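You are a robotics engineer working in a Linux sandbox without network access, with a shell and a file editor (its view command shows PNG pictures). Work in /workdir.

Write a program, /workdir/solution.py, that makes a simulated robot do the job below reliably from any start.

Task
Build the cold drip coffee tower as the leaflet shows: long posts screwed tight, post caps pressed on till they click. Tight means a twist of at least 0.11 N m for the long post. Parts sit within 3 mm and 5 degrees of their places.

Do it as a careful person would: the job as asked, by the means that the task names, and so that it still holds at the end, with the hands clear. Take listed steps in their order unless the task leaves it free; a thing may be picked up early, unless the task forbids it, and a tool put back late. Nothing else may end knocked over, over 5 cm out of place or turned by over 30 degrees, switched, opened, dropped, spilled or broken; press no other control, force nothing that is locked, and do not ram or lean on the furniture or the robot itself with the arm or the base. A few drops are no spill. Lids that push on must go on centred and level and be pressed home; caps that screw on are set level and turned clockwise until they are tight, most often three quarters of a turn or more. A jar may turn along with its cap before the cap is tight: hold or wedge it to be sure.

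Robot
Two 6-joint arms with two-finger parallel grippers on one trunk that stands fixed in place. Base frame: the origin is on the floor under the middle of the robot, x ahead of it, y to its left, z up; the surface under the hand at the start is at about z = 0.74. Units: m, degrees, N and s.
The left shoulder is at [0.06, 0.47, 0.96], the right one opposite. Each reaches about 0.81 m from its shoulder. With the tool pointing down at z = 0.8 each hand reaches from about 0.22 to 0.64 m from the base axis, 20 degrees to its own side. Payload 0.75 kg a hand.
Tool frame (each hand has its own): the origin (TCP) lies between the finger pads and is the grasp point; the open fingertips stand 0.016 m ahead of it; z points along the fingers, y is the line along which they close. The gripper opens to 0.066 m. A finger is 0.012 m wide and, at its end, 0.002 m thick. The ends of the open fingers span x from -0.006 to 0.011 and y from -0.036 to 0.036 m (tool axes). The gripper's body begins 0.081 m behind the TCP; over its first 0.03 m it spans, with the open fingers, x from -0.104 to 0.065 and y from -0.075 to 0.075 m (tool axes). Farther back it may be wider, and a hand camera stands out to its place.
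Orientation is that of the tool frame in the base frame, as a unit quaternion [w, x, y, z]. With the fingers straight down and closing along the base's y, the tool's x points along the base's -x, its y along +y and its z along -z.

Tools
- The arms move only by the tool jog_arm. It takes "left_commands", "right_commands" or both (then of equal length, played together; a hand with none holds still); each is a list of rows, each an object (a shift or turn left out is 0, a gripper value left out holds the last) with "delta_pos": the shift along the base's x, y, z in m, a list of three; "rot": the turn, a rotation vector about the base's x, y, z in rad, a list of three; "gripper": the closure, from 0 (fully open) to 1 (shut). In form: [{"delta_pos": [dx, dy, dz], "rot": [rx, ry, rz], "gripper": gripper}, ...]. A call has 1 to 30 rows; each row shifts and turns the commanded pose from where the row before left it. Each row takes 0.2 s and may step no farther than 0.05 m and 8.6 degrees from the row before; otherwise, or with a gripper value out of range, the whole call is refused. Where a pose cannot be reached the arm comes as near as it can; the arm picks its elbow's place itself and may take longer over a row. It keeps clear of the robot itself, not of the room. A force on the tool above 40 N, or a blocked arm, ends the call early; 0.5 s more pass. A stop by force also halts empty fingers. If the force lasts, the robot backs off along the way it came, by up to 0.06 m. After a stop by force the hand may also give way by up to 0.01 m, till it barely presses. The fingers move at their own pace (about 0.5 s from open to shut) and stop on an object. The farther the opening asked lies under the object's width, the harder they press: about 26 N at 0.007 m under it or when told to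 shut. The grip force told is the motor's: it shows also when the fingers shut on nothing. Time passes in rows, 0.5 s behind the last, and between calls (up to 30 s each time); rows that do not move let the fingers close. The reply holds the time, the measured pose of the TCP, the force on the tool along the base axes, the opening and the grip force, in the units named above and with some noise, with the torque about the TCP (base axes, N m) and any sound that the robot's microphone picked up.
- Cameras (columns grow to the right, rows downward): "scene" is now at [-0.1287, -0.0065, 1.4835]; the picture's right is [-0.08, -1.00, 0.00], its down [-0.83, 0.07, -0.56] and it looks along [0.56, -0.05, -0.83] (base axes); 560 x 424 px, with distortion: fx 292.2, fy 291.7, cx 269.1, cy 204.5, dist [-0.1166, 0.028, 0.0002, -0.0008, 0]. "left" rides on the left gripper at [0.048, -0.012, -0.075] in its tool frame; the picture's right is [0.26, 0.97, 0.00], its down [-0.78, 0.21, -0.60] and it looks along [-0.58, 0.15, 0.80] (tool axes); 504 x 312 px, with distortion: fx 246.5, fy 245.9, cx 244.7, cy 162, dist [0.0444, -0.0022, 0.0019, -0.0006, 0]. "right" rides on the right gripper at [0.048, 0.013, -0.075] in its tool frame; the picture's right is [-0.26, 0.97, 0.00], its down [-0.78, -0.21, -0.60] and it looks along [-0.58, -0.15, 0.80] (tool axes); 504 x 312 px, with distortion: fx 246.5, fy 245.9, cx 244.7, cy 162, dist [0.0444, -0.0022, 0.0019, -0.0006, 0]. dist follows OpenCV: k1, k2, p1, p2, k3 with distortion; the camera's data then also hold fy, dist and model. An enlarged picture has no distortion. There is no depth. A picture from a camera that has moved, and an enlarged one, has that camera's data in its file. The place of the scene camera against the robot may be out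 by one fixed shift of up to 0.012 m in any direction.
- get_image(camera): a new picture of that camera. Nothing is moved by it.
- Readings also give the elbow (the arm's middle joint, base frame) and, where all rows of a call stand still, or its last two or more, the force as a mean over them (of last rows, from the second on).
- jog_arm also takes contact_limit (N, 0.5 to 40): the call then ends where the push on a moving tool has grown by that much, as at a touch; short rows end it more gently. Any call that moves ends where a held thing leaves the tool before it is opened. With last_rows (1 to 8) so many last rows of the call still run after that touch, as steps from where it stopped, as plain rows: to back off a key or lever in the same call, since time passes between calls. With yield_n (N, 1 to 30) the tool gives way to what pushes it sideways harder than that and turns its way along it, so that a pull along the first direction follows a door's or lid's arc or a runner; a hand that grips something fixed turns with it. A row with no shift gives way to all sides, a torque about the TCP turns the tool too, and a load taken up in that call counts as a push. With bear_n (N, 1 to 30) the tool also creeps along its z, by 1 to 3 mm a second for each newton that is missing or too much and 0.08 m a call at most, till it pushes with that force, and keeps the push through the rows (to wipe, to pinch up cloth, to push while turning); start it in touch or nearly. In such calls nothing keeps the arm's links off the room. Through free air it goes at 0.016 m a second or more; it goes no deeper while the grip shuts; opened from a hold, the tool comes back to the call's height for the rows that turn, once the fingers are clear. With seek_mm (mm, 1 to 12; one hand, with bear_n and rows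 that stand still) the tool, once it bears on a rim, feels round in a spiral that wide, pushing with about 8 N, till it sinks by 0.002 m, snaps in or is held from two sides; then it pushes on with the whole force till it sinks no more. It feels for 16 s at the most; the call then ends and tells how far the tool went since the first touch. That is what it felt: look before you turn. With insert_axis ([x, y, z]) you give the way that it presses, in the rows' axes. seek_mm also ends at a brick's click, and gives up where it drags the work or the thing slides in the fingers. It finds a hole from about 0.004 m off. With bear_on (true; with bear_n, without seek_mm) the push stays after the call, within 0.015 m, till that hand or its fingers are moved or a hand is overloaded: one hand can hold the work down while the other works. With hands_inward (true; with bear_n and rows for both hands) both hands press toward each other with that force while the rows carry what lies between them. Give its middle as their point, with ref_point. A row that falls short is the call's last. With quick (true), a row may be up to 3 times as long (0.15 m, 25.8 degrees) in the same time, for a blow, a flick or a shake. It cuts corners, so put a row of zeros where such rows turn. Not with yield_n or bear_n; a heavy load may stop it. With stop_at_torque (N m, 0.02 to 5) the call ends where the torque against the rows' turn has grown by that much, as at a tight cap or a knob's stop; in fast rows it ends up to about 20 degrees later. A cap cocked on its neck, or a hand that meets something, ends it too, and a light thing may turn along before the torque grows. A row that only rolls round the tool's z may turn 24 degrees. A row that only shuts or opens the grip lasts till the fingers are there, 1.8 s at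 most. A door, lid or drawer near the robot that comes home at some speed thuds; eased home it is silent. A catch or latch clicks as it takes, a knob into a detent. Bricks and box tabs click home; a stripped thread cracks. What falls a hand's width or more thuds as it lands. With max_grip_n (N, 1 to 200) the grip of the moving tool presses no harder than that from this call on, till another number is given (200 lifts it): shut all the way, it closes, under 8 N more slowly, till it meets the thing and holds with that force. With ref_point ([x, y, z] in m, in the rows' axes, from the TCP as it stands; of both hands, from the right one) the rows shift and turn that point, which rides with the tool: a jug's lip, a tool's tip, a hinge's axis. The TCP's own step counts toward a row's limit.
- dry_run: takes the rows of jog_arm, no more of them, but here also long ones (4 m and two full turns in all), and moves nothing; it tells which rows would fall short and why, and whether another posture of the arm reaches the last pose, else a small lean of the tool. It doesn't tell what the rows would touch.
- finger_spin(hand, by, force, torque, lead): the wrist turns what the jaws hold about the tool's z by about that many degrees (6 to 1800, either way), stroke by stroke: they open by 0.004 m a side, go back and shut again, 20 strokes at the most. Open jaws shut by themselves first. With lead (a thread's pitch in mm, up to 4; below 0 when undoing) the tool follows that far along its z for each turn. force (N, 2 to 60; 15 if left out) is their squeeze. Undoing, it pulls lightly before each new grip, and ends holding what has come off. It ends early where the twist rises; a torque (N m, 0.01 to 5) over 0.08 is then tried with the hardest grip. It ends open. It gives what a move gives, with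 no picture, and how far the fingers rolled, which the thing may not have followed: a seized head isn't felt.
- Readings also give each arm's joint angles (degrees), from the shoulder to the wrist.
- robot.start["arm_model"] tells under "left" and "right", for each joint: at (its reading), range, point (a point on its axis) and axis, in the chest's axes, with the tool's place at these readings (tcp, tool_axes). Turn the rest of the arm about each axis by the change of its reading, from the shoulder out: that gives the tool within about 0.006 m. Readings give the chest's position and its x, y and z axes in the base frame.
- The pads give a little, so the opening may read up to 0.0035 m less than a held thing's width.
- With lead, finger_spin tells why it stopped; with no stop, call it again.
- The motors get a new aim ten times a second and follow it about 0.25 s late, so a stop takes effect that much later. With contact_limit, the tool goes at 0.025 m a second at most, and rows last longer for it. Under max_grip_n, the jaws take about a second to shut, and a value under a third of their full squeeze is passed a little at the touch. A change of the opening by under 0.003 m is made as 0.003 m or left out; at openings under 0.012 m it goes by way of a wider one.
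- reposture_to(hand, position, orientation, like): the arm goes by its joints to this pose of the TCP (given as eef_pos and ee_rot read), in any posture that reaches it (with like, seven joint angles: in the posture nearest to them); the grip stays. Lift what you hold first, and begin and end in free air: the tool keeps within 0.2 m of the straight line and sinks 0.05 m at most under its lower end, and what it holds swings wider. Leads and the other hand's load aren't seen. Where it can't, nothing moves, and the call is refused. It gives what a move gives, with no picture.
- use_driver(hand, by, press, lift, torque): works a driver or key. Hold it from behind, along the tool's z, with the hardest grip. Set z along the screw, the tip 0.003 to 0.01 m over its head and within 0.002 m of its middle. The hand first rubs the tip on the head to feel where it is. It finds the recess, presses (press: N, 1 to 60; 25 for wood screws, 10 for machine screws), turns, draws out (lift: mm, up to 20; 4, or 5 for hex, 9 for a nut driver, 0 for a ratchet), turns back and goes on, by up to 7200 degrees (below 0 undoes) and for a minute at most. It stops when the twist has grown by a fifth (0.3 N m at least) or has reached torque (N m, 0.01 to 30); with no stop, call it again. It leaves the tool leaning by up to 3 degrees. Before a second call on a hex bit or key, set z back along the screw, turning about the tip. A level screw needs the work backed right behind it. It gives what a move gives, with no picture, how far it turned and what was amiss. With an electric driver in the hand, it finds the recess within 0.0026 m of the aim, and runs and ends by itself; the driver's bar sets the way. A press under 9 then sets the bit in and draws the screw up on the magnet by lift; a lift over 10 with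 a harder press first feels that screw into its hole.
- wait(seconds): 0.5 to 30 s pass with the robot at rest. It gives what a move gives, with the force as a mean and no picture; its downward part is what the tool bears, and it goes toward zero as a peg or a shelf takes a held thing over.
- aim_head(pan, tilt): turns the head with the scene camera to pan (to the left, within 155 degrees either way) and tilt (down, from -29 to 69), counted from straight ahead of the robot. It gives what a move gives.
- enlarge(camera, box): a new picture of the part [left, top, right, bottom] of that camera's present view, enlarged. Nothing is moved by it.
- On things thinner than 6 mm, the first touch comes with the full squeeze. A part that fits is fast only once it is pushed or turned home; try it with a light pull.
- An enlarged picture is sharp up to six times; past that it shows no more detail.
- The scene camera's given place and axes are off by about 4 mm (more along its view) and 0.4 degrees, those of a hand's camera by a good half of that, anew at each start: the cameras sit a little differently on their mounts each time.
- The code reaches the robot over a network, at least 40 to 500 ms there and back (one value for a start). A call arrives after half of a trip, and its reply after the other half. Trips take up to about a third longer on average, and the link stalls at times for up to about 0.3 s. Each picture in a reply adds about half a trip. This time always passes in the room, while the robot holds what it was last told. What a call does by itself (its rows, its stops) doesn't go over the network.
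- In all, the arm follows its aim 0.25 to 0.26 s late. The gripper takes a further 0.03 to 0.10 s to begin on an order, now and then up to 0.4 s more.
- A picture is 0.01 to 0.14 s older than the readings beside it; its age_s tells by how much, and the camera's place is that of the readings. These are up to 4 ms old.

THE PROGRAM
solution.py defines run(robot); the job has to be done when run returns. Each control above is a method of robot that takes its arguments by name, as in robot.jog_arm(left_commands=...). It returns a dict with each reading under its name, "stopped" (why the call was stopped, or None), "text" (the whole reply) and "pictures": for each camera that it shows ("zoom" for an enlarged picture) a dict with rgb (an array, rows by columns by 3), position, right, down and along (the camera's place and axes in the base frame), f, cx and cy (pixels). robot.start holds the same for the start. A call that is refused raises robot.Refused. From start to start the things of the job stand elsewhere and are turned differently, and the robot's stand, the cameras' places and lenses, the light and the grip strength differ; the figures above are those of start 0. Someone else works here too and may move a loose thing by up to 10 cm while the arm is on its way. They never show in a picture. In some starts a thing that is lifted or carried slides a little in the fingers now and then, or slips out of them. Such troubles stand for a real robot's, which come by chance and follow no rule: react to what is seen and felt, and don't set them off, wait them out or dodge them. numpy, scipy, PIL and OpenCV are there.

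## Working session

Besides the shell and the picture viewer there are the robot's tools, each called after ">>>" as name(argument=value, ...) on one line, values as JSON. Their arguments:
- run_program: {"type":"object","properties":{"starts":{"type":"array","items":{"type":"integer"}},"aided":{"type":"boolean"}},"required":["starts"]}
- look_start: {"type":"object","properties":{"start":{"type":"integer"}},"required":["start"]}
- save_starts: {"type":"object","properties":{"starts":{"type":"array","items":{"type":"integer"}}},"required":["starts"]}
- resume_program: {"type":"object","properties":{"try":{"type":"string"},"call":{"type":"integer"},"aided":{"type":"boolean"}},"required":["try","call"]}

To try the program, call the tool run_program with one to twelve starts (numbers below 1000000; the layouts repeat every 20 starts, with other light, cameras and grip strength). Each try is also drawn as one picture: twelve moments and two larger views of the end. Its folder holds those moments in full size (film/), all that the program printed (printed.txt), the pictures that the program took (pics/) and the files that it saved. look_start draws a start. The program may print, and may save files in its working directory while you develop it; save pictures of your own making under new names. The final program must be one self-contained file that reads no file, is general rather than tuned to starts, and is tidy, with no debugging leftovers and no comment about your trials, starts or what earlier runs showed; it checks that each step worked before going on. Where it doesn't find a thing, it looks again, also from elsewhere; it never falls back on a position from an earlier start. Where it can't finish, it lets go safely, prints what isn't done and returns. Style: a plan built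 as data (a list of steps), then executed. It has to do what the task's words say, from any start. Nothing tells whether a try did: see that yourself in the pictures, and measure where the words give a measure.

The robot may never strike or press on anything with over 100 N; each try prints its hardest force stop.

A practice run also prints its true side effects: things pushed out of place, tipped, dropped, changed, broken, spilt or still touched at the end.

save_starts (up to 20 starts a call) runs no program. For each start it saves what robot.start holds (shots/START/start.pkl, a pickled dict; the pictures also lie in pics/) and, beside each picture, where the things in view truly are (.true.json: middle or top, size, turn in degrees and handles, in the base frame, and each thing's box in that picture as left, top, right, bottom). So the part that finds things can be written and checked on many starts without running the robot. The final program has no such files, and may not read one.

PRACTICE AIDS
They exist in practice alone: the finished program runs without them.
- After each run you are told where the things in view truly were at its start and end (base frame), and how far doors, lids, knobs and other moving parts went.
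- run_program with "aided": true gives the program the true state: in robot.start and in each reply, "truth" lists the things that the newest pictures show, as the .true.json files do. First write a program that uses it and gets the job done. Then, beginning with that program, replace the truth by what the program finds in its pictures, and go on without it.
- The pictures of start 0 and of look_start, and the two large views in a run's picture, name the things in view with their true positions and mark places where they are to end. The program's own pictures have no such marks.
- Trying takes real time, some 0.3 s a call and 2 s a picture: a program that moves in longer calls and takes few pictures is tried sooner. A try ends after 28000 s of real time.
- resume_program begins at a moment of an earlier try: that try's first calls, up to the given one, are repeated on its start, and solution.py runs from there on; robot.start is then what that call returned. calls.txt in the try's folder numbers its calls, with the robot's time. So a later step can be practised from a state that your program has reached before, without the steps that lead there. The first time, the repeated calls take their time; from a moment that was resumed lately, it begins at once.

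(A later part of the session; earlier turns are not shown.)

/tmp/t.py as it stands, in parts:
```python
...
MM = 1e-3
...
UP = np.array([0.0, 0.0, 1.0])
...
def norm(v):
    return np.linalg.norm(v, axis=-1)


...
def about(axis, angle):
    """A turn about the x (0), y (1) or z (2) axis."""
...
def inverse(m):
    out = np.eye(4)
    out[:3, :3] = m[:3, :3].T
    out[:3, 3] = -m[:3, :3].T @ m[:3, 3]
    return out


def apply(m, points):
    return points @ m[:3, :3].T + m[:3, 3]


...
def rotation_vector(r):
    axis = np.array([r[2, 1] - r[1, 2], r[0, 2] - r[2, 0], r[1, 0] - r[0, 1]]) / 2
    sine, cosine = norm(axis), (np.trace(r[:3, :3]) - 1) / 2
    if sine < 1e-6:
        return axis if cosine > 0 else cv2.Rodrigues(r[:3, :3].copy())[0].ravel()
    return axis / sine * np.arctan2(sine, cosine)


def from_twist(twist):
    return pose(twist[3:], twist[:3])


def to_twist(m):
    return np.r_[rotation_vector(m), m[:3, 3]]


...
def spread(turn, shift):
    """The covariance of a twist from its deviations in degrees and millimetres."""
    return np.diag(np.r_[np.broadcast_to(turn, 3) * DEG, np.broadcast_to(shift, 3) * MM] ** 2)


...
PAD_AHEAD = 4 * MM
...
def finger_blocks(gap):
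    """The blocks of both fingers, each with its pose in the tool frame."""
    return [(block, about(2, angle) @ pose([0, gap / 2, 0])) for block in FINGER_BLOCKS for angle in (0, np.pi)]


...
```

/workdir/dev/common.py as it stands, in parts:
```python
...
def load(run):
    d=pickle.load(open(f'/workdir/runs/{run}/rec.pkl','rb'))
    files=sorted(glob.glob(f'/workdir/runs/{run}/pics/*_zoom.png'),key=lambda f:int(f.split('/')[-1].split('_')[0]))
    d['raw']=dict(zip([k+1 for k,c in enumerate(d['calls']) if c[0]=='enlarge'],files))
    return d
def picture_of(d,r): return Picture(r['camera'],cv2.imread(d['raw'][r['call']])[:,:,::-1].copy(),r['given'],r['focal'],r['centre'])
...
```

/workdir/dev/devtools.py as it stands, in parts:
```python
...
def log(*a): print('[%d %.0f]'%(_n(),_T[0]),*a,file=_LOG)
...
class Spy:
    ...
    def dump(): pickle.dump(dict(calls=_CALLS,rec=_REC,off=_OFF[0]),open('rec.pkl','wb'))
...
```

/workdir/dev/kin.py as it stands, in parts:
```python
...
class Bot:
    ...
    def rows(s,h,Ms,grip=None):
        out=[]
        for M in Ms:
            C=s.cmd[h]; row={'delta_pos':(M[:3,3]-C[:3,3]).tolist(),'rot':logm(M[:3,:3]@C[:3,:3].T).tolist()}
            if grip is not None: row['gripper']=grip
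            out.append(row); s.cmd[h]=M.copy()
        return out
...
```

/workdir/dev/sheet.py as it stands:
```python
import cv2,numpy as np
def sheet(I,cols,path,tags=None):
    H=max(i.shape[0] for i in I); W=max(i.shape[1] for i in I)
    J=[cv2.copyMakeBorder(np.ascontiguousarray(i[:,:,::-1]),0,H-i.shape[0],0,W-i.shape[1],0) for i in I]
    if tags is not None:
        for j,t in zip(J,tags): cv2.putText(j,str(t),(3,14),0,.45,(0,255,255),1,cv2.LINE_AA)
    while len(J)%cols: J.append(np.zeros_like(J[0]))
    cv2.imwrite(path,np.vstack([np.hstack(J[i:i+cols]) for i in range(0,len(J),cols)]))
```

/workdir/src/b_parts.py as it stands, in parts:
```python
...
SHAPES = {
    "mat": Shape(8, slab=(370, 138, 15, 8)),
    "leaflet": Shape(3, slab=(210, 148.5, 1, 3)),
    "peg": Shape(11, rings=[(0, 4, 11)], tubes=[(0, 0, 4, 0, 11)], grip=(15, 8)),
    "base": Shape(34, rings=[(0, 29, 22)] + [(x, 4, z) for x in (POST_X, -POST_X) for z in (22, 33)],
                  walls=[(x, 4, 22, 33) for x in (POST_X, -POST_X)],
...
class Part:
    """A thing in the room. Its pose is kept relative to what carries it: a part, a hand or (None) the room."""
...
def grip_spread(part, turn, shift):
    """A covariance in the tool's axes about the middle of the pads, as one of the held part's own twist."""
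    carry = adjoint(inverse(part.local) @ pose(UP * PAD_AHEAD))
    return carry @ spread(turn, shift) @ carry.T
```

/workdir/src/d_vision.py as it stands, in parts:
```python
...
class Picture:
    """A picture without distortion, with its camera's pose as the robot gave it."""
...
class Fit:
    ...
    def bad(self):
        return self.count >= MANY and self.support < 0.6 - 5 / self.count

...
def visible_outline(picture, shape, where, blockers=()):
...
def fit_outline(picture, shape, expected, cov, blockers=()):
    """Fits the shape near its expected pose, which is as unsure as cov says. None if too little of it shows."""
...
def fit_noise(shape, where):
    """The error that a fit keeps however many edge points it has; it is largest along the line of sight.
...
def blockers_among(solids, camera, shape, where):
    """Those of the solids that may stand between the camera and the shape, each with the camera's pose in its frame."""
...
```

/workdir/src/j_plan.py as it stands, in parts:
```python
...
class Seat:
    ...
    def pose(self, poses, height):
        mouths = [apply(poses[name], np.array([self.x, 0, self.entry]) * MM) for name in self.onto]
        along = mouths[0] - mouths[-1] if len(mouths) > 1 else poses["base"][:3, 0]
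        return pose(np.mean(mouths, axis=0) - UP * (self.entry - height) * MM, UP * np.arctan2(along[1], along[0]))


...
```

View /workdir/runs/017_start22/film.png

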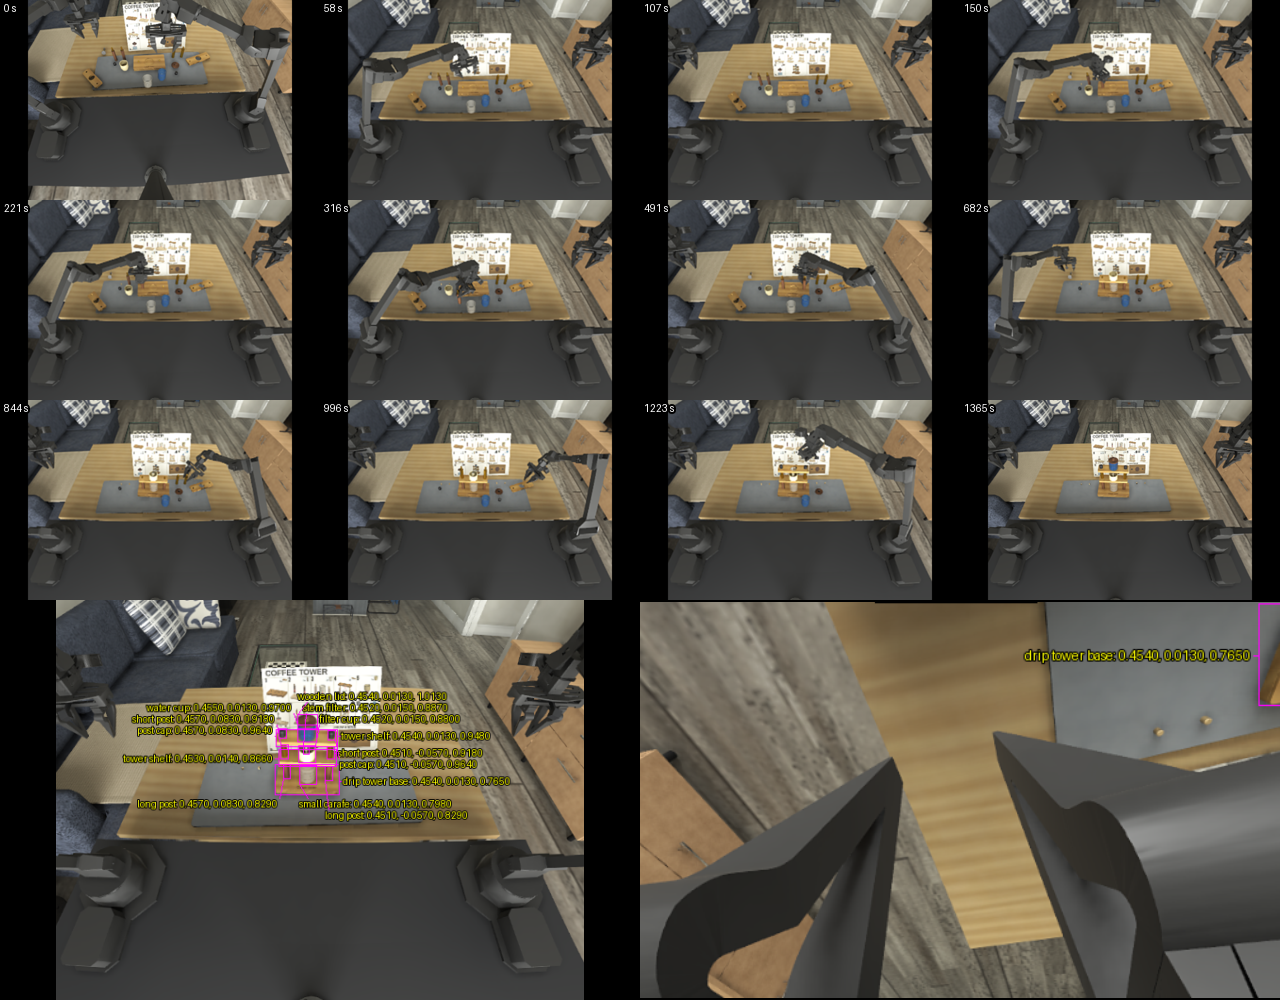

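```bash
cd /workdir && cat > dev/lg.sh <<'EOF'
#!/bin/sh
# usage: lg.sh RUN from to [width]
awk -v a=$2 -v b=$3 '{n=substr($1,2)+0; if(n>=a&&n<=b)print}' /workdir/runs/$1/log.txt | sed -E 's/(left|right) joints allow a turn[^|]*\|? ?//' | cut -c1-${4:-210}
EOF
sh dev/lg.sh 017_start22 163 245 | grep -v "CALL jog_arm {} $"
```

```text
[166 256] look scene 1400 mat:0.86/128/1.6 leafle:0.94/50/1.9 base:0.98/213/0.4 shelf:1.00/251/1.2 shelf:1.00/220/0.9 longpo:0.99/87/0.2 longpo:0.96/91/0.3 shortp:0.92/98/0.3 shortp:0.93/98/0.3 waterc:0.93/162/
[166 256] SURVEY lost [] tower 2 base [464  12 767] | long po [515 181 808] | carafe [304  22 783] | shelf [ 497 -336  755] | filter  [435 173 778] | stem fi [612 341 754] t98 | short p [ 522 -159  796] | short
[166 256] STEP put on: second long post cpu 34
[166 256] SEATED? second long post [236.58 -59.34 -25.73] 0.2 long post true [0.51, 0.187, 0.806] tilt 0 yaw -89.0 est-true [ 5.3 -5.7  2.5] tilt 0.2
[166 256] LEG long post left  cost 2.5 grasp lean 40 from [515. 181. 750.] [-19.  53.  61. -40.  79. -66.] to [468. -58. 776.] [-61.  57.  48.  37.  53. 114.]
[167 265]   move left 13 q [-13  51  54 -38  91 -70] dq [-0.05 -0.33  1.41  0.58 -0.7  -0.15] dp [-2.8  1.8 -5. ] w -+---- F [-16   5   1] 
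[168 265] look scene 1329 *longpo:0.98/91/0.2
[169 265] look left 483 *longpo:0.92/96/1.6 filter:0.98/174/1.3 base:0.96/27/1.7
[170 267]   move left 1 q [-13  51  54 -38  91 -70] dq [ 0.09  0.07  0.06 -0.25  0.05 -0.22] dp [-0.1  0.1 -0.3] w -+---+ F [-19   5   2] 
[171 270]   move left 7 q [-17  52  61 -40  81 -68] dq [ 0.11 -0.45  0.54 -0.03 -0.27  0.2 ] dp [0.  1.1 1.6] w -++--+ F [ 5 -1  4] 
[172 270] look scene 1329 *longpo:0.98/89/0.5
[173 270] look left 515 *longpo:0.98/93/1.5 filter:0.92/102/0.5
[174 273]   move left 5 q [-18  53  61 -40  81 -67] dq [-0.03  0.35 -0.06  0.09  0.25  0.32] dp [-1.5  0.4 -2.9] w -++--+ F [-12   4   3] 
[175 274]   move left 1 q [-18  53  61 -40  81 -68] dq [-0.05  0.26  0.13  0.03 -0.12 -0.24] dp [-1.  -0.  -3.1] w --+--- F [ 5 -2 -6] 
[176 275]   move left 1 q [-18  53  60 -40  81 -68] dq [-0.08  0.22 -0.98  0.06  0.34 -0.41] dp [ 2.4 -1.5  2.3] w ----++ F [ 0  0 -7] 
[178 276] look scene 1329 
[179 276] look left 571 filter:0.96/76/1.7 !*longpo:0.60/90/26.8
[179 276] look scene 1329 MOVED *longpo:0.95/88/2.9
[180 279]   move left 5 q [-18  51  60 -40  82 -69] dq [-0.08 -0.26  0.07  0.12 -0.44  0.3 ] dp [ 1.3 -0.7  1.4] w ---++- F [13 -5 -7] 
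[181 280]   move left 2 q [-18  50  60 -40  84 -71] dq [-0.04  0.04  0.38 -0.08  0.11  0.09] dp [-2.2  0.1 -1.8] w +--++- F [ 0  0 -7] 
[182 280] look scene 1279 
[183 280] look left 472 filter:0.98/122/0.6 base:1.00/45/0.6 *longpo:0.97/87/3.8
[183 280] look scene 1279 *longpo:0.97/93/0.4
[183 280] picked [-1.86 -3.11 -0.36  2.62 -2.37  2.01] 0.0183 long post true [0.511, 0.186, 0.841] tilt 4 yaw -89.0 est-true [ 5.2 -6.4  2.7] tilt 3.5
[185 293]   move left 46 q [-61  58  39  36  64 121] dq [ 0.01  1.03 -2.47 -0.35  1.75  2.41] dp [ 1.3 -0.5  2. ] w -+++-- F [ 2 -3  4] 
[186 293] look scene 1261 *base:0.97/76/0.6
[187 293] look left 331 *base:1.00/35/1.2 lid:0.93/28/0.5 shortp:0.90/42/2.0 !*longpo:0.57/84/18.8
[187 293] look scene 1261 
[188 293] look scene 1261 *base:0.97/77/0.6
[189 293] look left 330 *base:1.00/35/0.6 lid:0.90/31/0.2 shortp:0.93/43/1.1 !*longpo:0.62/57/4.0
[189 293] look scene 1261 
[189 293] SETBACK put on: second long post the long post does not show in the hand
[191 297] STEP put on: second long post cpu 37
[193 305]   move left 30 q [  0 -19  99   0 103  -2] dq [-0.34  1.13 -2.07  0.06  1.59 -0.59] dp [ 2.9 -1.2  5.8] w +-+-+- F [10  0  5] 
[201 305] look scene 1400 mat:0.77/127/0.4 leafle:0.96/50/1.6 base:0.98/212/0.4 shelf:0.99/251/0.7 shelf:1.00/220/0.6 longpo:0.96/84/0.1 longpo:1.00/16/1.3 shortp:0.91/98/0.8 shortp:0.97/98/0.4 waterc:0.91/162/
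[201 305] SURVEY lost [] tower 2 base [465  12 768] | long po [ 323  468 1098] t32 | carafe [304  22 783] | shelf [ 497 -336  755] | filter  [435 173 779] | stem fi [612 341 755] t98 | short p [ 522 -159  797] 
[202 316]   move left 17 q [-53  56  45   1 115   5] dq [ 0.14 -0.53  2.09 -0.12 -1.19 -0.57] dp [-1.5  3.3 -4.7] w -+-+++ F [-14  20   0] 
[203 316] look scene 1329 
[204 316] look left 616 *longpo:0.96/85/3.1
[204 316] look scene 1329 *longpo:0.96/80/2.8
[205 319]   move left 6 q [-54  58  47   3 110   4] dq [-0.22 -0.03  0.31  0.06 -0.55  0.31] dp [-1.  -1.2 -1.8] w -+++-- F [ 5 -6  2] 
[206 320]   move left 5 q [-54  58  47   3 110   4] dq [-0.16 -0.32 -0.05  0.07  0.68 -0.08] dp [-1.5  0.1  4.1] w +++--- F [-8 12  6] 
[209 324] SETBACK put on: second long post a pose is out of reach of the left arm
[212 330]   move left 12 q [-55  58  36   3 122   4] dq [ 0.07  0.93 -1.32  0.08  0.82 -0.1 ] dp [ 1.  -0.2 -1.7] w -+-0++ F [-7 10 -1] 
[213 331] STEP put on: second long post cpu 41
[214 336]   move left 20 q [  0 -19  99   0 102  -2] dq [-0.65  0.28 -1.72 -0.05  0.88 -0.37] dp [ 2.2 -2.9  7.6] w +-+--- F [9 0 7] 
[222 336] look scene 1400 mat:0.82/127/2.2 leafle:0.80/50/2.0 base:0.97/204/0.3 shelf:0.99/251/0.5 shelf:1.00/220/0.5 longpo:0.98/84/0.1 longpo:0.99/98/1.5 shortp:0.91/98/0.7 shortp:0.96/98/0.3 waterc:0.91/162/
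[222 336] SURVEY lost [] tower 2 base [464  12 768] | long po [334  94 810] | carafe [304  22 784] | shelf [ 497 -336  756] | filter  [434 173 779] | stem fi [612 341 755] t98 | short p [ 522 -159  797] | short
[222 336] SEATED? second long post [158.29 125.92 -25.39] 0.1 long post true [0.33, 0.099, 0.806] tilt 0 yaw 154.0 est-true [ 4.2 -4.8  3.8] tilt 0.1
[222 336] LEG long post right  cost 0.3 grasp lean 20 from [334.  94. 751.] [65. 51. 56. -2. 52.  6.] to [468. -58. 777.] [45. 39. 75.  1. 46. -3.]
[223 347]   move right 22 q [66 40 64 -3 56  7] dq [ 0.21  0.08  0.64 -0.34  0.16  0.2 ] dp [-2.5 -2.7 -5. ] w ++---+ F [ -6 -15   1] 
[225 348] look scene 1360 *longpo:1.00/29/0.6
[226 348] look right 404 *longpo:0.95/97/1.4 filter:0.90/131/1.0 base:0.98/49/1.0 carafe:0.83/18/0.5
[227 350]   move right 1 q [66 42 62 -3 56  7] dq [ 0.11 -0.05  0.05 -0.17  0.02  0.08] dp [-0.7  0.1  0.2] w -+---- F [ -6 -12   1] 
[228 353]   move right 7 q [65 51 57 -2 51  7] dq [ 0.02 -0.12  0.48  0.18 -0.87  0.08] dp [-0.4  1.1 -0.6] w -+-+-- F [-1 -1  3] 
[229 353] look scene 1360 *longpo:0.94/18/0.1
[230 353] look right 255 *longpo:0.93/97/2.3 filter:0.83/36/0.1 base:0.96/53/0.5 carafe:0.92/15/0.7
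[231 355]   move right 3 q [65 52 56 -3 52  7] dq [-0.06 -0.17  0.35 -0.01  0.24  0.03] dp [-0.3 -2.1 -0.5] w -+--+- F [ -8 -18   2] 
[232 356]   move right 1 q [65 52 55 -3 52  7] dq [-0.04  0.18 -0.48 -0.31  0.33  0.02] dp [1.5 0.2 0.6] w -+---- F [ -8 -17   2] 
[233 358]   move right 1 q [65 52 57 -2 51  6] dq [-0.12  0.14  0.63  0.55 -0.7  -0.17] dp [-0.8 -0.9 -4.6] w --++-- F [10 22 -5] 
[235 359] look scene 1360 
[236 359] look right 250 base:1.00/47/1.0 carafe:0.95/21/0.7 *longpo:0.96/53/2.1
[236 359] look scene 1360 *longpo:0.93/15/0.3
[237 362]   move right 5 q [65 51 55 -2 54  6] dq [ 0.1   0.43 -0.77 -0.23  0.9   0.23] dp [-0.5 -0.  -1. ] w ---++- F [ 2  3 -7] 
[238 363]   move right 3 q [65 49 55 -2 55  6] dq [ 0.05  0.04 -0.11 -0.09 -0.03  0.15] dp [-0.   0.6  0.3] w ---++- F [ 1  3 -8] 
[239 363] look scene 1329 
[240 363] look right 250 base:1.00/75/0.6 *longpo:1.00/56/2.3
[240 363] look scene 1329 *longpo:1.00/17/0.3
[240 363] picked [-1.54  0.04 -0.44  1.75 -0.93 -5.1 ] 0.0187 long post true [0.329, 0.1, 0.842] tilt 1 yaw 154.0 est-true [ 4.5 -4.1  3.4] tilt 1.2
[241 367]   move right 9 q [45 37 74  3 48 -3] dq [-0.21 -0.23  0.1   0.2  -0.04  0.02] dp [ 1.1 -1.1  1.8] w -+++-- F [5 4 2] 
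[242 367] look scene 1261 *base:0.97/208/0.3
[243 367] look right 250 *base:0.80/138/2.7 *longpo:0.97/58/2.0
[243 367] look scene 1261 *longpo:1.00/22/0.9
[244 370]   move right 5 q [45 38 75  3 47 -4] dq [ 0.19 -0.39  0.27 -0.12 -0.18 -0.51] dp [-1.2  1.   2.6] w +++--- F [-3 -2  2] 
[245 370] look scene 1262 *base:0.97/203/0.5
```

```bash
cd /workdir && cat dev/ov.py; ls runs/017_start22/pics | sed -n 1,6p; python3 - <<'EOF'
import cv2,numpy as np,glob
R='runs/017_start22'
def z(n):
    import pickle
    return None
exec(open('/workdir/dev/common.py').read())
d=load('017_start22')
ims=[cv2.imread(d['raw'][n]) for n in (179,183,187,189,204,240)]
ims=[cv2.resize(i,(504,312)) for i in ims]
cv2.imwrite('pics/a.png',np.vstack([np.hstack(ims[:3]),np.hstack(ims[3:])]))
EOF
```

```text
import sys,cv2,pickle; sys.path.insert(0,'/workdir/dev')
from sheet import sheet
import glob
run=sys.argv[1]; I=[];T=[]
calls=pickle.load(open(f'/workdir/runs/{run}/rec.pkl','rb'))['calls']
files=sorted(glob.glob(f'/workdir/runs/{run}/pics/*_zoom.png'),key=lambda f:int(f.split('/')[-1].split('_')[0]))
raw=dict(zip([k+1 for k,c in enumerate(calls) if c[0]=='enlarge'],files))
for a in sys.argv[2:]:
    f=raw[int(a[1:])] if a[0]=='r' else f'/workdir/runs/{run}/ov/{int(a):03d}.jpg'
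    I.append(cv2.imread(f)[:,:,::-1]); T.append(a)
sheet(I,3 if len(I)!=4 else 2,'/workdir/pics/a.png',T)
000_left.json
000_left.png
000_right.json
000_right.png
000_scene.json
000_scene.png
```

View /workdir/pics/a.png

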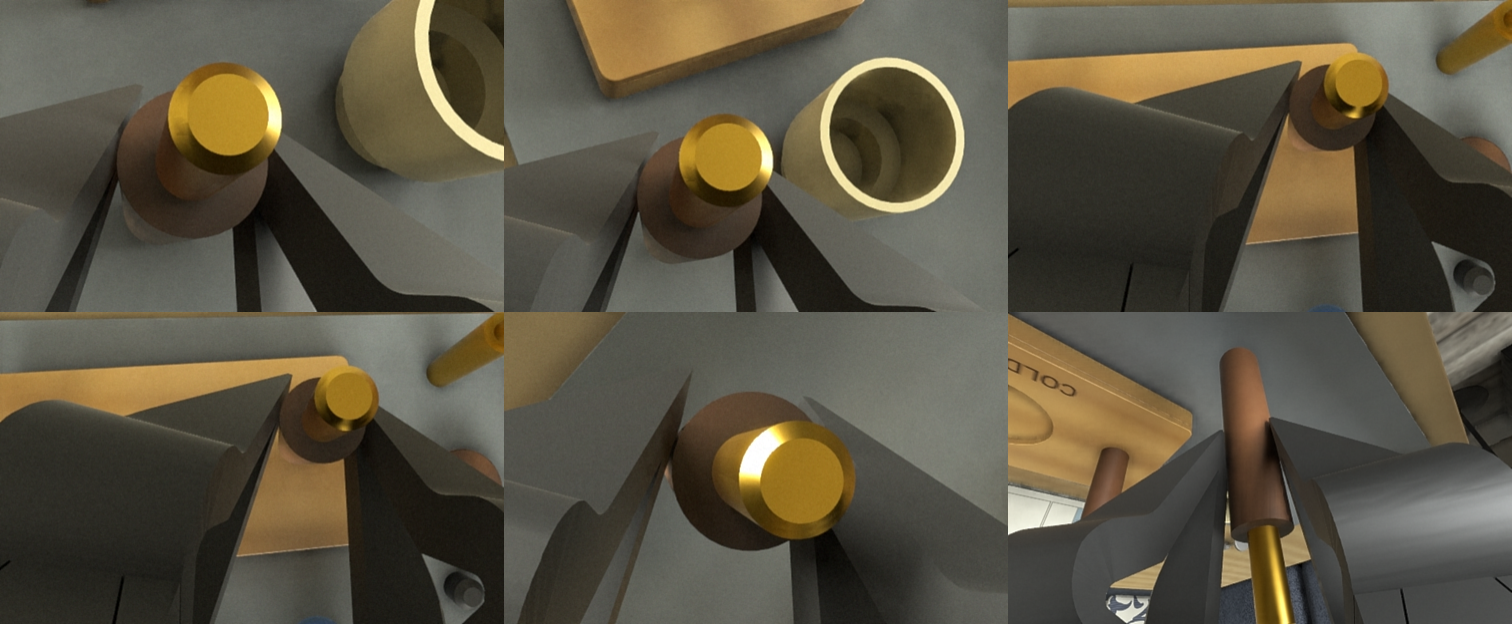

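```bash
cd /workdir && cat > dev/fv.py <<'EOF'
# draws recorded fits (green/red) and the estimated poses (blue) on the raw pictures: fv.py RUN call[s]...
exec(open('/workdir/dev/common.py').read())
d=load(sys.argv[1]); I=[];T=[]
for a in sys.argv[2:]:
    n=int(a.rstrip('s')); scene=a.endswith('s')
    rs=[r for r in d['rec'] if (r['camera']=='scene')==scene and r['call'] in((n,n+1) if scene else (n,))]
    r=rs[0]; pic=picture_of(d,dict(r,call=n)); im=cv2.resize(pic.rgb,None,fx=1.5,fy=1.5,interpolation=cv2.INTER_CUBIC)
    def dots(shape,where,c):
        for x,y in (visible_outline(pic,shape,where).pixels+.5)*1.5-.5: cv2.circle(im,(int(x*16),int(y*16)),14,c,-1,cv2.LINE_AA,4)
    for r in rs:
        for k,where,sup,cnt,good in r['fits']:
            if k>=0:
                shape=SHAPES[r['parts'][k][0]]
                if not good: dots(shape,inverse(r['cam'])@r['parts'][k][1],(0,120,255))
                dots(shape,where,(0,255,0) if good else (255,0,0))
    I.append(im);T.append(a)
sheet(I,2,'/workdir/pics/a.png',T)
EOF
python3 dev/fv.py 017_start22 179 183 187 189
```

```text
(no output)
```

View /workdir/pics/a.png

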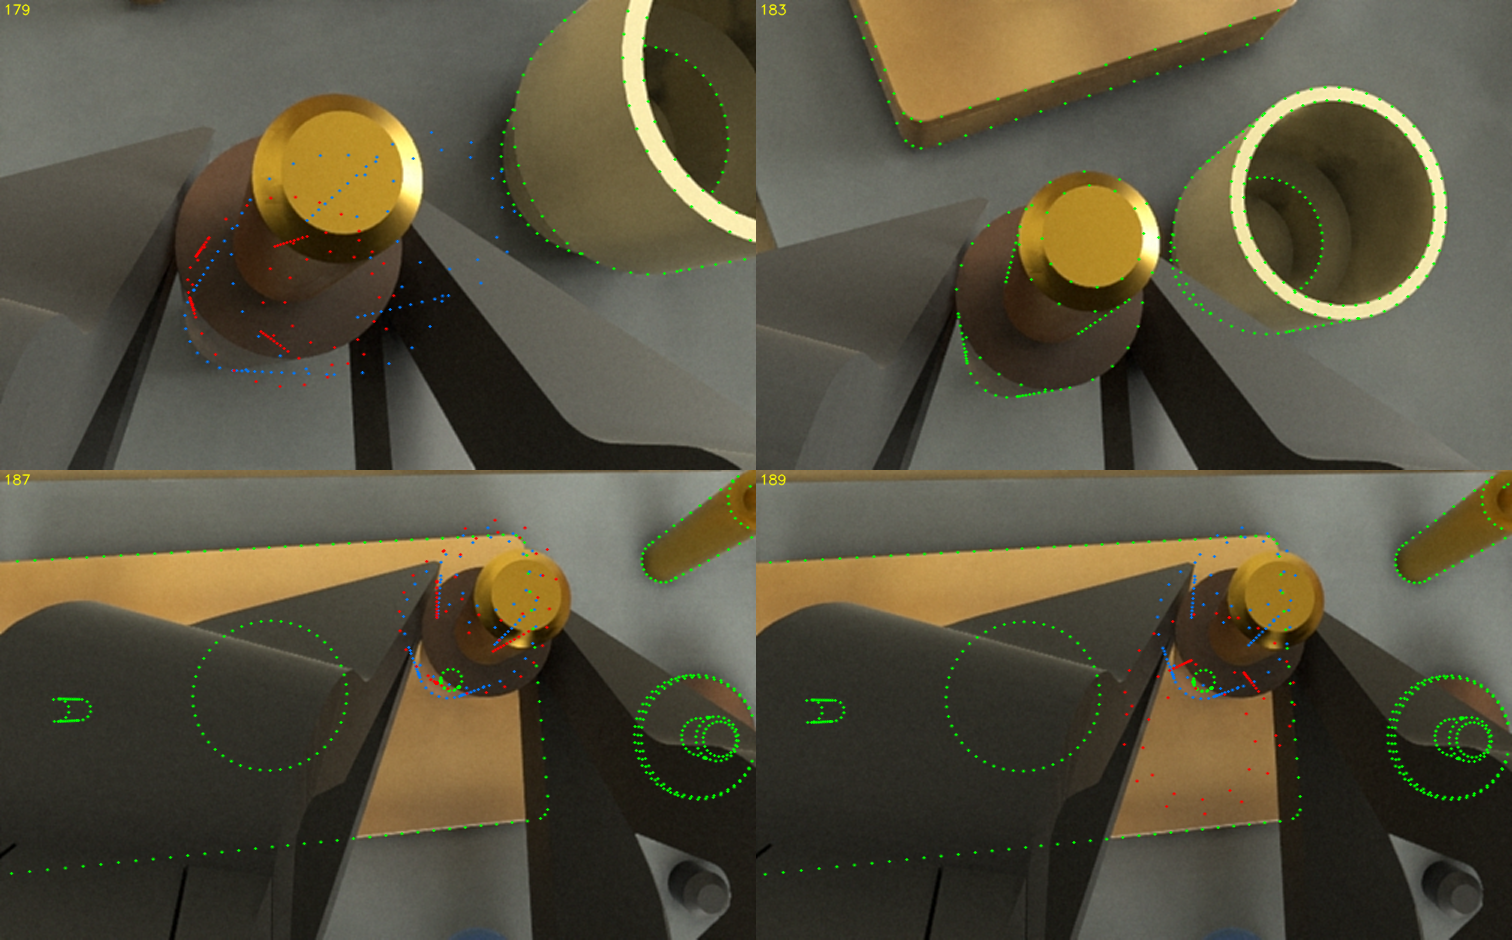

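```bash
cd /workdir && cat > dev/t16.py <<'EOF'
exec(open('/workdir/dev/common.py').read())
import os
for run in sorted(os.listdir('runs')):
    if run[:3] not in sys.argv[1:]: continue
    d=load(run); last={}; rows=[]; bad=[]
    for r in d['rec']:
        c=r['camera']
        if c=='scene': continue
        held=[k for k,p in enumerate(r['parts']) if p[2]==c]
        if not held: last.pop(c,None); continue
        f=[f for f in r['fits'] if f[0]==held[0]]
        kind=r['parts'][held[0]][0]
        if not f: continue
        if not f[-1][4]: bad.append((r['call'],kind,round(float(f[-1][2]),2),f[-1][3])); continue
        T=inverse(r['reading'][c])@r['given']@f[-1][1]
        if c in last and last[c][0]==kind:
            P=pose(UP*PAD_AHEAD); A,B=inverse(P)@last[c][1],inverse(P)@T
            # remove spin about the part's own axis
            if not SHAPES[kind].slab: B=B@about(2,-rotation_vector(inverse(A)@B)[2])
            tw=to_twist(B@inverse(A))/U
            if abs(tw[[0,2]]).max()>2.5 or abs(tw[4])>1.0 or abs(tw[1])>5 or abs(tw[[3,5]]).max()>4: rows.append('%d %s %s'%(r['call'],kind,np.round(tw,1)))
        last[c]=kind,T
    print(run,'bad',bad); print('   '+'\n   '.join(rows))
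EOF
python3 dev/t16.py 017
```

```text
017_start22 bad [(179, 'long post', 0.6, 90), (187, 'long post', 0.57, 84), (189, 'long post', 0.62, 57)]
   204 long post [ 2.5  7.7  1.5 -2.4  0.4  0.2]
   398 shelf [ 0.3  2.6  0.2 -2.7 -0.4  4.6]
   493 stem filter [-0.  -0.1 -0.1 -1.4  1.1  0.9]
017_start23 bad [(364, 'shelf', 0.95, 159)]
   70 long post [-0.1  1.2 -0.1 -3.8 -0.1  7.2]
   188 long post [-0.3  1.4 -0.3 -1.1  1.3  1.4]
   322 carafe [ 0.1  0.9 -0.  -0.6 -0.2  4.1]
   607 shelf [ 0.9 -0.5  0.2 -0.2 -1.9  1.1]
   625 shelf [-0.4 10.3  0.1 -1.4 -0.9 -0.6]
017_start25 bad []
   420 shelf [-0.4  0.7  0.2  2.1  0.1  6.4]
   660 shelf [-0.5  2.  -0.5 -2.2  0.3  4.4]
017_start26 bad []
   182 long post [ 0.1 -1.3 -0.   0.3 -0.1  7. ]
   581 shelf [-0.5 -0.   0.1  0.9  1.5  0.2]
017_start27 bad []
   532 filter cup [-0.   0.3  0.  -0.7 -1.1  0.6]
   728 cap [-0.1  0.1  0.   0.6  1.   0.1]
   765 shelf [ 0.5 -0.   0.4  0.7 -1.4  0.1]
017_start28 bad [(179, 'long post', 0.49, 92), (183, 'long post', 0.5, 91), (367, 'shelf', 0.98, 156)]
   725 cap [-2.5  0.  -0.9  0.5 -0.3 -0.4]
```

```bash
cd /workdir && sh dev/lg.sh 017_start28 166 206 230 | grep -v "CALL jog_arm {} $" | grep -v " move "; python3 dev/fv.py 017_start28 173 179 183 187
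```

```text
[166 223] look scene 1400 mat:0.91/121/0.5 leafle:1.00/47/1.3 base:0.97/221/1.4 shelf:0.99/252/1.6 shelf:0.99/248/3.4 longpo:1.00/85/0.6 longpo:0.94/98/0.7 shortp:0.96/97/1.7 shortp:0.98/98/1.2 waterc:0.94/161/2.9 carafe:0.92/141/
[166 223] SURVEY lost [] tower 2 base [467  -8 764] | long po [525 159 807] | carafe [341 221 781] | shelf [ 423 -359  753] | filter  [432 198 776] | stem fi [365  98 779] | short p [ 508 -241  793] | short p [ 511 -181  793] | sh
[166 223] STEP put on: second long post cpu 34
[166 223] SEATED? second long post [239.05 -53.32 -24.69] 0.1 long post true [0.521, 0.155, 0.806] tilt 0 yaw -93.0 est-true [4.5 4.1 0.7] tilt 0.1
[166 223] LEG long post left  cost 2.9 grasp lean 40 from [525. 159. 748.] [-20.  57.  53. -40.  81. -70.] to [464. -78. 773.] [-59.  54.  55.  28.  38. 136.]
[168 231] look scene 1257 *longpo:0.96/98/0.4
[169 231] look left 478 *longpo:0.97/96/1.1 filter:0.98/127/1.3 base:0.96/28/1.5 stemfi:0.94/35/1.3
[172 234] look scene 1257 *longpo:0.92/97/0.7
[173 234] look left 515 *longpo:1.00/92/1.4 filter:1.00/17/0.7
[178 240] look scene 1257 
[179 240] look left 567 filter:1.00/16/0.9 !*longpo:0.49/92/10.6
[179 240] look scene 1257 MOVED *longpo:0.76/93/1.5
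[182 244] look scene 1238 
[183 244] look left 466 filter:0.97/65/1.3 stemfi:0.96/55/0.2 base:0.98/48/2.2 !*longpo:0.50/91/5.1
[183 244] look scene 1238 MOVED *longpo:0.96/94/1.9
[183 244] picked [-2.42 -2.4  -0.19  5.47 -2.3  -0.59] 0.0184 long post true [0.524, 0.153, 0.842] tilt 3 yaw -92.0 est-true [0.2 3.6 3.6] tilt 3.0
[186 255] look scene 1179 *base:0.96/118/0.5
[187 255] look left 254 *base:1.00/34/1.4 shortp:0.96/75/1.4 lid:0.85/156/0.6 cap:0.91/81/1.3 shortp:0.98/43/0.9 *longpo:0.97/89/3.1
[187 255] look scene 1179 *longpo:1.00/17/0.2
[189 258] look scene 1180 *base:0.97/115/0.5
[190 258] look left 264 *base:0.97/35/0.8 lid:0.78/119/0.7 shortp:0.97/58/0.9 cap:0.84/70/1.3 shortp:0.97/34/0.7 shelf:1.00/14/0.3 *longpo:0.96/90/1.9
[190 258] look scene 1180 *longpo:0.96/18/1.1
[195 264] aligned [ 0.2  -0.27 -0.07  1.16  0.45  8.09]
[196 266] stage 1 [ 0.18 -0.02 -0.03  1.35  2.42  0.7 ]
[197 267] stage -5 [ 0.21  0.05 -0.16 -0.25  2.75  0.69]
[199 268] look scene 1180 MOVED *base:1.00/64/0.9
[200 268] look left 253 *base:0.95/37/0.6 cap:0.89/81/0.9 shortp:0.95/42/0.3 lid:0.73/113/0.4 shortp:1.00/27/0.3 *longpo:0.94/90/2.5
[200 268] look scene 1180 !*longpo:0.80/15/1.3
[200 268] down [-0.03  0.24 -1.41 -0.39 -0.03  0.94]
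[205 274] look scene 1180 *base:1.00/83/0.4 *longpo:0.83/36/0.4
[206 274] look left 283 *base:0.95/78/0.9 *longpo:0.90/96/1.3 waterc:0.93/14/0.7 cap:0.82/76/1.2 cap:0.91/82/0.4 shortp:0.97/35/1.0 shortp:1.00/24/0.7
[206 274] SEATED? second long post [0.06 0.14 1.01] 0.2 long post true [0.457, -0.082, 0.832] tilt 0 yaw -5.0 est-true [ 4.3  3.7 -0.1] tilt 0.2
[206 274] STEP screw tight: second long post cpu 37
```

View /workdir/pics/a.png

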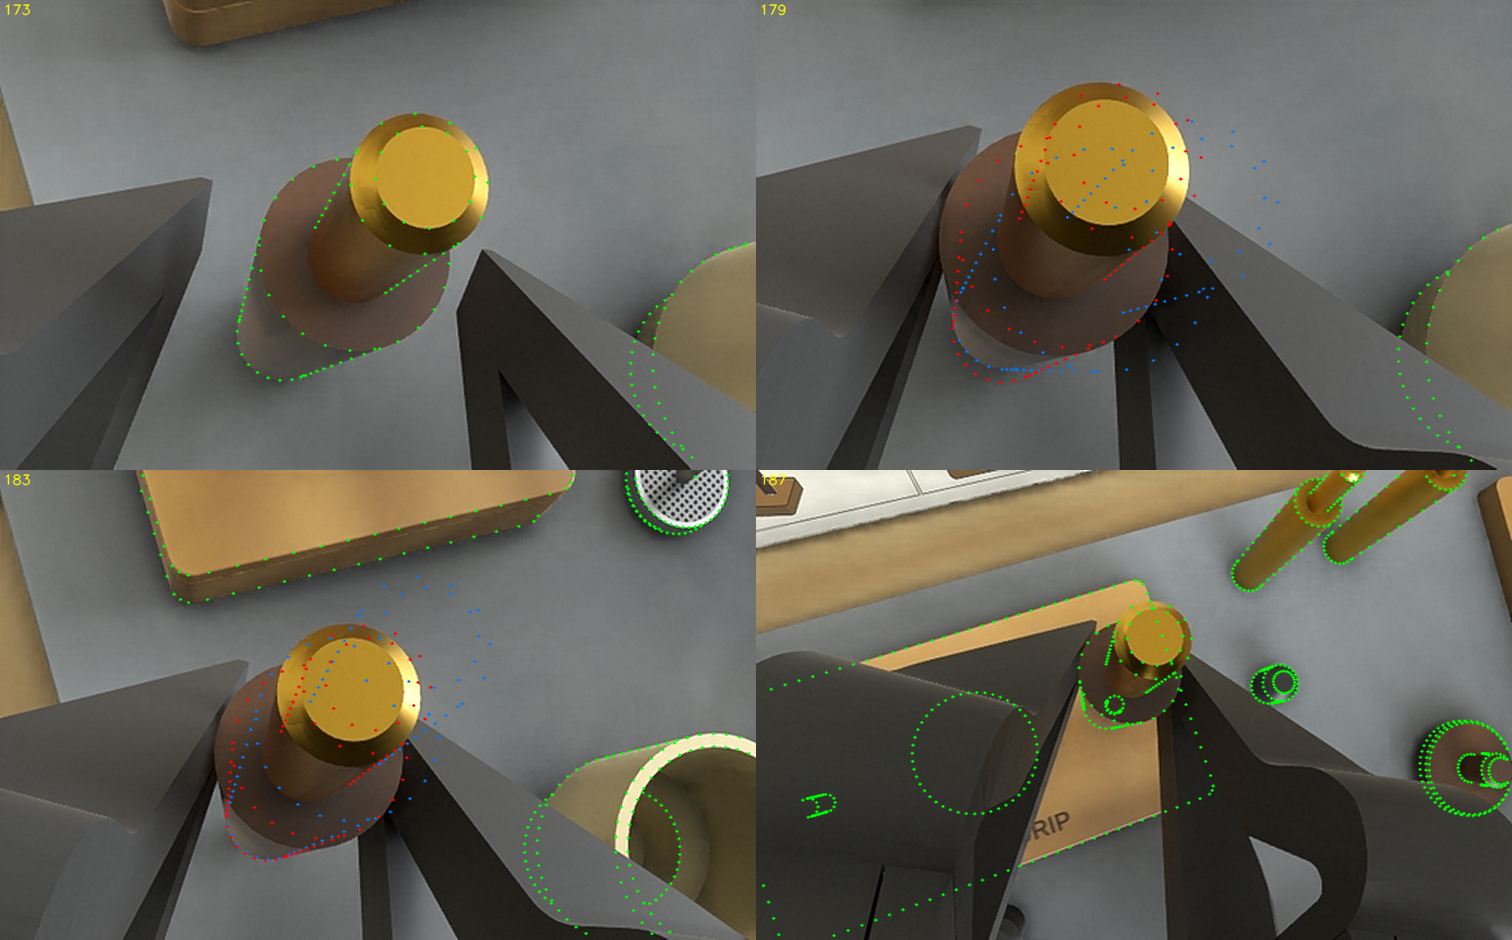

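```bash
cd /workdir && cat > dev/t17.py <<'EOF'
# benchmark: recover held parts from random slides
exec(open('/workdir/dev/common.py').read())
cv2.setNumThreads(1)
def trace(*a): pass
import os
from collections import defaultdict
def cases():
    out=[]
    for run in sorted(os.listdir('runs')):
        if run[:3]!='017': continue
        d=load(run); k=0
        for r in d['rec']:
            c=r['camera']; held=[k for k,p in enumerate(r['parts']) if p[2]==c]
            f=[f for f in r['fits'] if held and f[0]==held[0] and f[4] and f[2]>.85]
            if not f: continue
            kind=r['parts'][held[0]][0]; W=f[-1][1]
            endon=abs(W[:3,2]@apply(W,SHAPES[kind].middle))/norm(apply(W,SHAPES[kind].middle))>.95 and 'post' in kind
            k+=1
            if endon or k%4==0: out.append((d['raw'][r['call']],r,kind+' end'*int(endon),kind,W))
    return out
if not os.path.exists('/tmp/cases.pkl'): pickle.dump(cases(),open('/tmp/cases.pkl','wb'))
C=pickle.load(open('/tmp/cases.pkl','rb'))
def bench(slack,true_spread,reps=1):
    rng=np.random.default_rng(1); res=defaultdict(lambda:[0,0,0]); t0=time.process_time()
    for f,r,label,kind,W in C:
        pic=Picture(r['camera'],cv2.imread(f)[:,:,::-1].copy(),r['given'],r['focal'],r['centre']); shape=SHAPES[kind]; c=r['camera']
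        mount=inverse(r['reading'][c])@r['given']; hand=inverse(mount); P=hand@pose(UP*PAD_AHEAD)
        solids=[(b,hand@w) for b,w in finger_blocks(r['gap'][c]+5*MM)]
        for _ in range(reps):
            tw=np.clip(rng.normal(size=6),-2,2)*np.array(true_spread)*U
            E=P@from_twist(tw)@inverse(P)@W
            part=Part(kind,mount@E,c,None)
            cov=fit_noise(shape,E)+grip_spread(part,*slack)+spread(.1,.1)
            fit=fit_outline(pic,shape,E,cov,blockers_among(solids,np.eye(4),shape,E))
            if fit and fit.good:
                ends=np.array([[0,0,0],[0,0,shape.height*MM]])
                err=norm(apply(fit.where,ends)-apply(W,ends)).max()
                res[label][0 if err<2.5*MM else 2]+=1
            else: res[label][1]+=1
    tot=np.sum(list(res.values()),axis=0)
    print(slack,'ok/none/wrong',tot,'%.0fs'%(time.process_time()-t0),{k:v for k,v in res.items() if v[1]+v[2]},flush=True)
if __name__=='__main__':
    T=(1.8,5,1.2,3,.8,4.5)
    for slack in (((1,6,1),(4,.3,6)),((2,6,2),(4,.8,6))): bench(slack,T)
EOF
OMP_NUM_THREADS=1 timeout 550 python3 dev/t17.py
```

```text
((1, 6, 1), (4, 0.3, 6)) ok/none/wrong [99  3  8] 7s {'long post': [9, 0, 3], 'carafe': [3, 1, 1], 'filter cup': [7, 2, 0], 'stem filter': [6, 0, 2], 'short post end': [4, 0, 1], 'short post': [13, 0, 1]}
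((2, 6, 2), (4, 0.8, 6)) ok/none/wrong [98  4  8] 6s {'long post': [11, 0, 1], 'long post end': [9, 0, 1], 'carafe': [2, 1, 2], 'filter cup': [8, 1, 0], 'stem filter': [7, 0, 1], 'short post end': [4, 0, 1], 'short post': [13, 0, 1], 'water cup': [3, 2, 1]}
```

```bash
cd /workdir && python3 - <<'EOF'
s=open('dev/t17.py').read()
s=s.replace("err=norm(apply(fit.where,ends)-apply(W,ends)).max()\n                res[label][0 if err<2.5*MM else 2]+=1","err=to_twist(inverse(fit.where)@W); o=visible_outline(pic,shape,fit.where,blockers_among(solids,np.eye(4),shape,W))\n                res[label][0 if np.sqrt(np.mean((o.slope@(err*[1,1,bool(shape.slab),1,1,1]))**2))<2.5 else 2]+=1")
s=s.replace("T=(1.8,5,1.2,3,.8,4.5)","T=(2.5,7,1.5,4,1.0,6)").replace("(((1,6,1),(4,.3,6)),((2,6,2),(4,.8,6))): bench(slack,T)","(((1,6,1),(4,.3,6)),((2,6,2),(4,.8,6)),((3,12,3),(5,1.2,8))): bench(slack,T,3)")
open('dev/t17.py','w').write(s)
EOF
OMP_NUM_THREADS=1 timeout 550 python3 dev/t17.py
```

```text
((1, 6, 1), (4, 0.3, 6)) ok/none/wrong [248  48  34] 19s {'long post': [28, 4, 4], 'long post end': [15, 6, 9], 'carafe': [4, 7, 4], 'shelf': [47, 7, 0], 'filter cup': [23, 4, 0], 'stem filter': [16, 2, 6], 'short post end': [14, 0, 1], 'short post': [31, 5, 6], 'cap': [45, 2, 1], 'water cup': [10, 7, 1], 'lid': [15, 4, 2]}
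((2, 6, 2), (4, 0.8, 6)) ok/none/wrong [280  25  25] 16s {'long post': [28, 2, 6], 'long post end': [25, 3, 2], 'carafe': [8, 4, 3], 'shelf': [52, 2, 0], 'filter cup': [22, 4, 1], 'stem filter': [17, 4, 3], 'short post end': [14, 0, 1], 'short post': [35, 1, 6], 'water cup': [10, 5, 3]}
((3, 12, 3), (5, 1.2, 8)) ok/none/wrong [247  43  40] 17s {'long post': [25, 4, 7], 'long post end': [15, 6, 9], 'carafe': [3, 5, 7], 'shelf': [53, 0, 1], 'filter cup': [18, 9, 0], 'stem filter': [15, 4, 5], 'short post end': [12, 1, 2], 'short post': [33, 2, 7], 'cap': [45, 2, 1], 'water cup': [10, 8, 0], 'lid': [18, 2, 1]}
```

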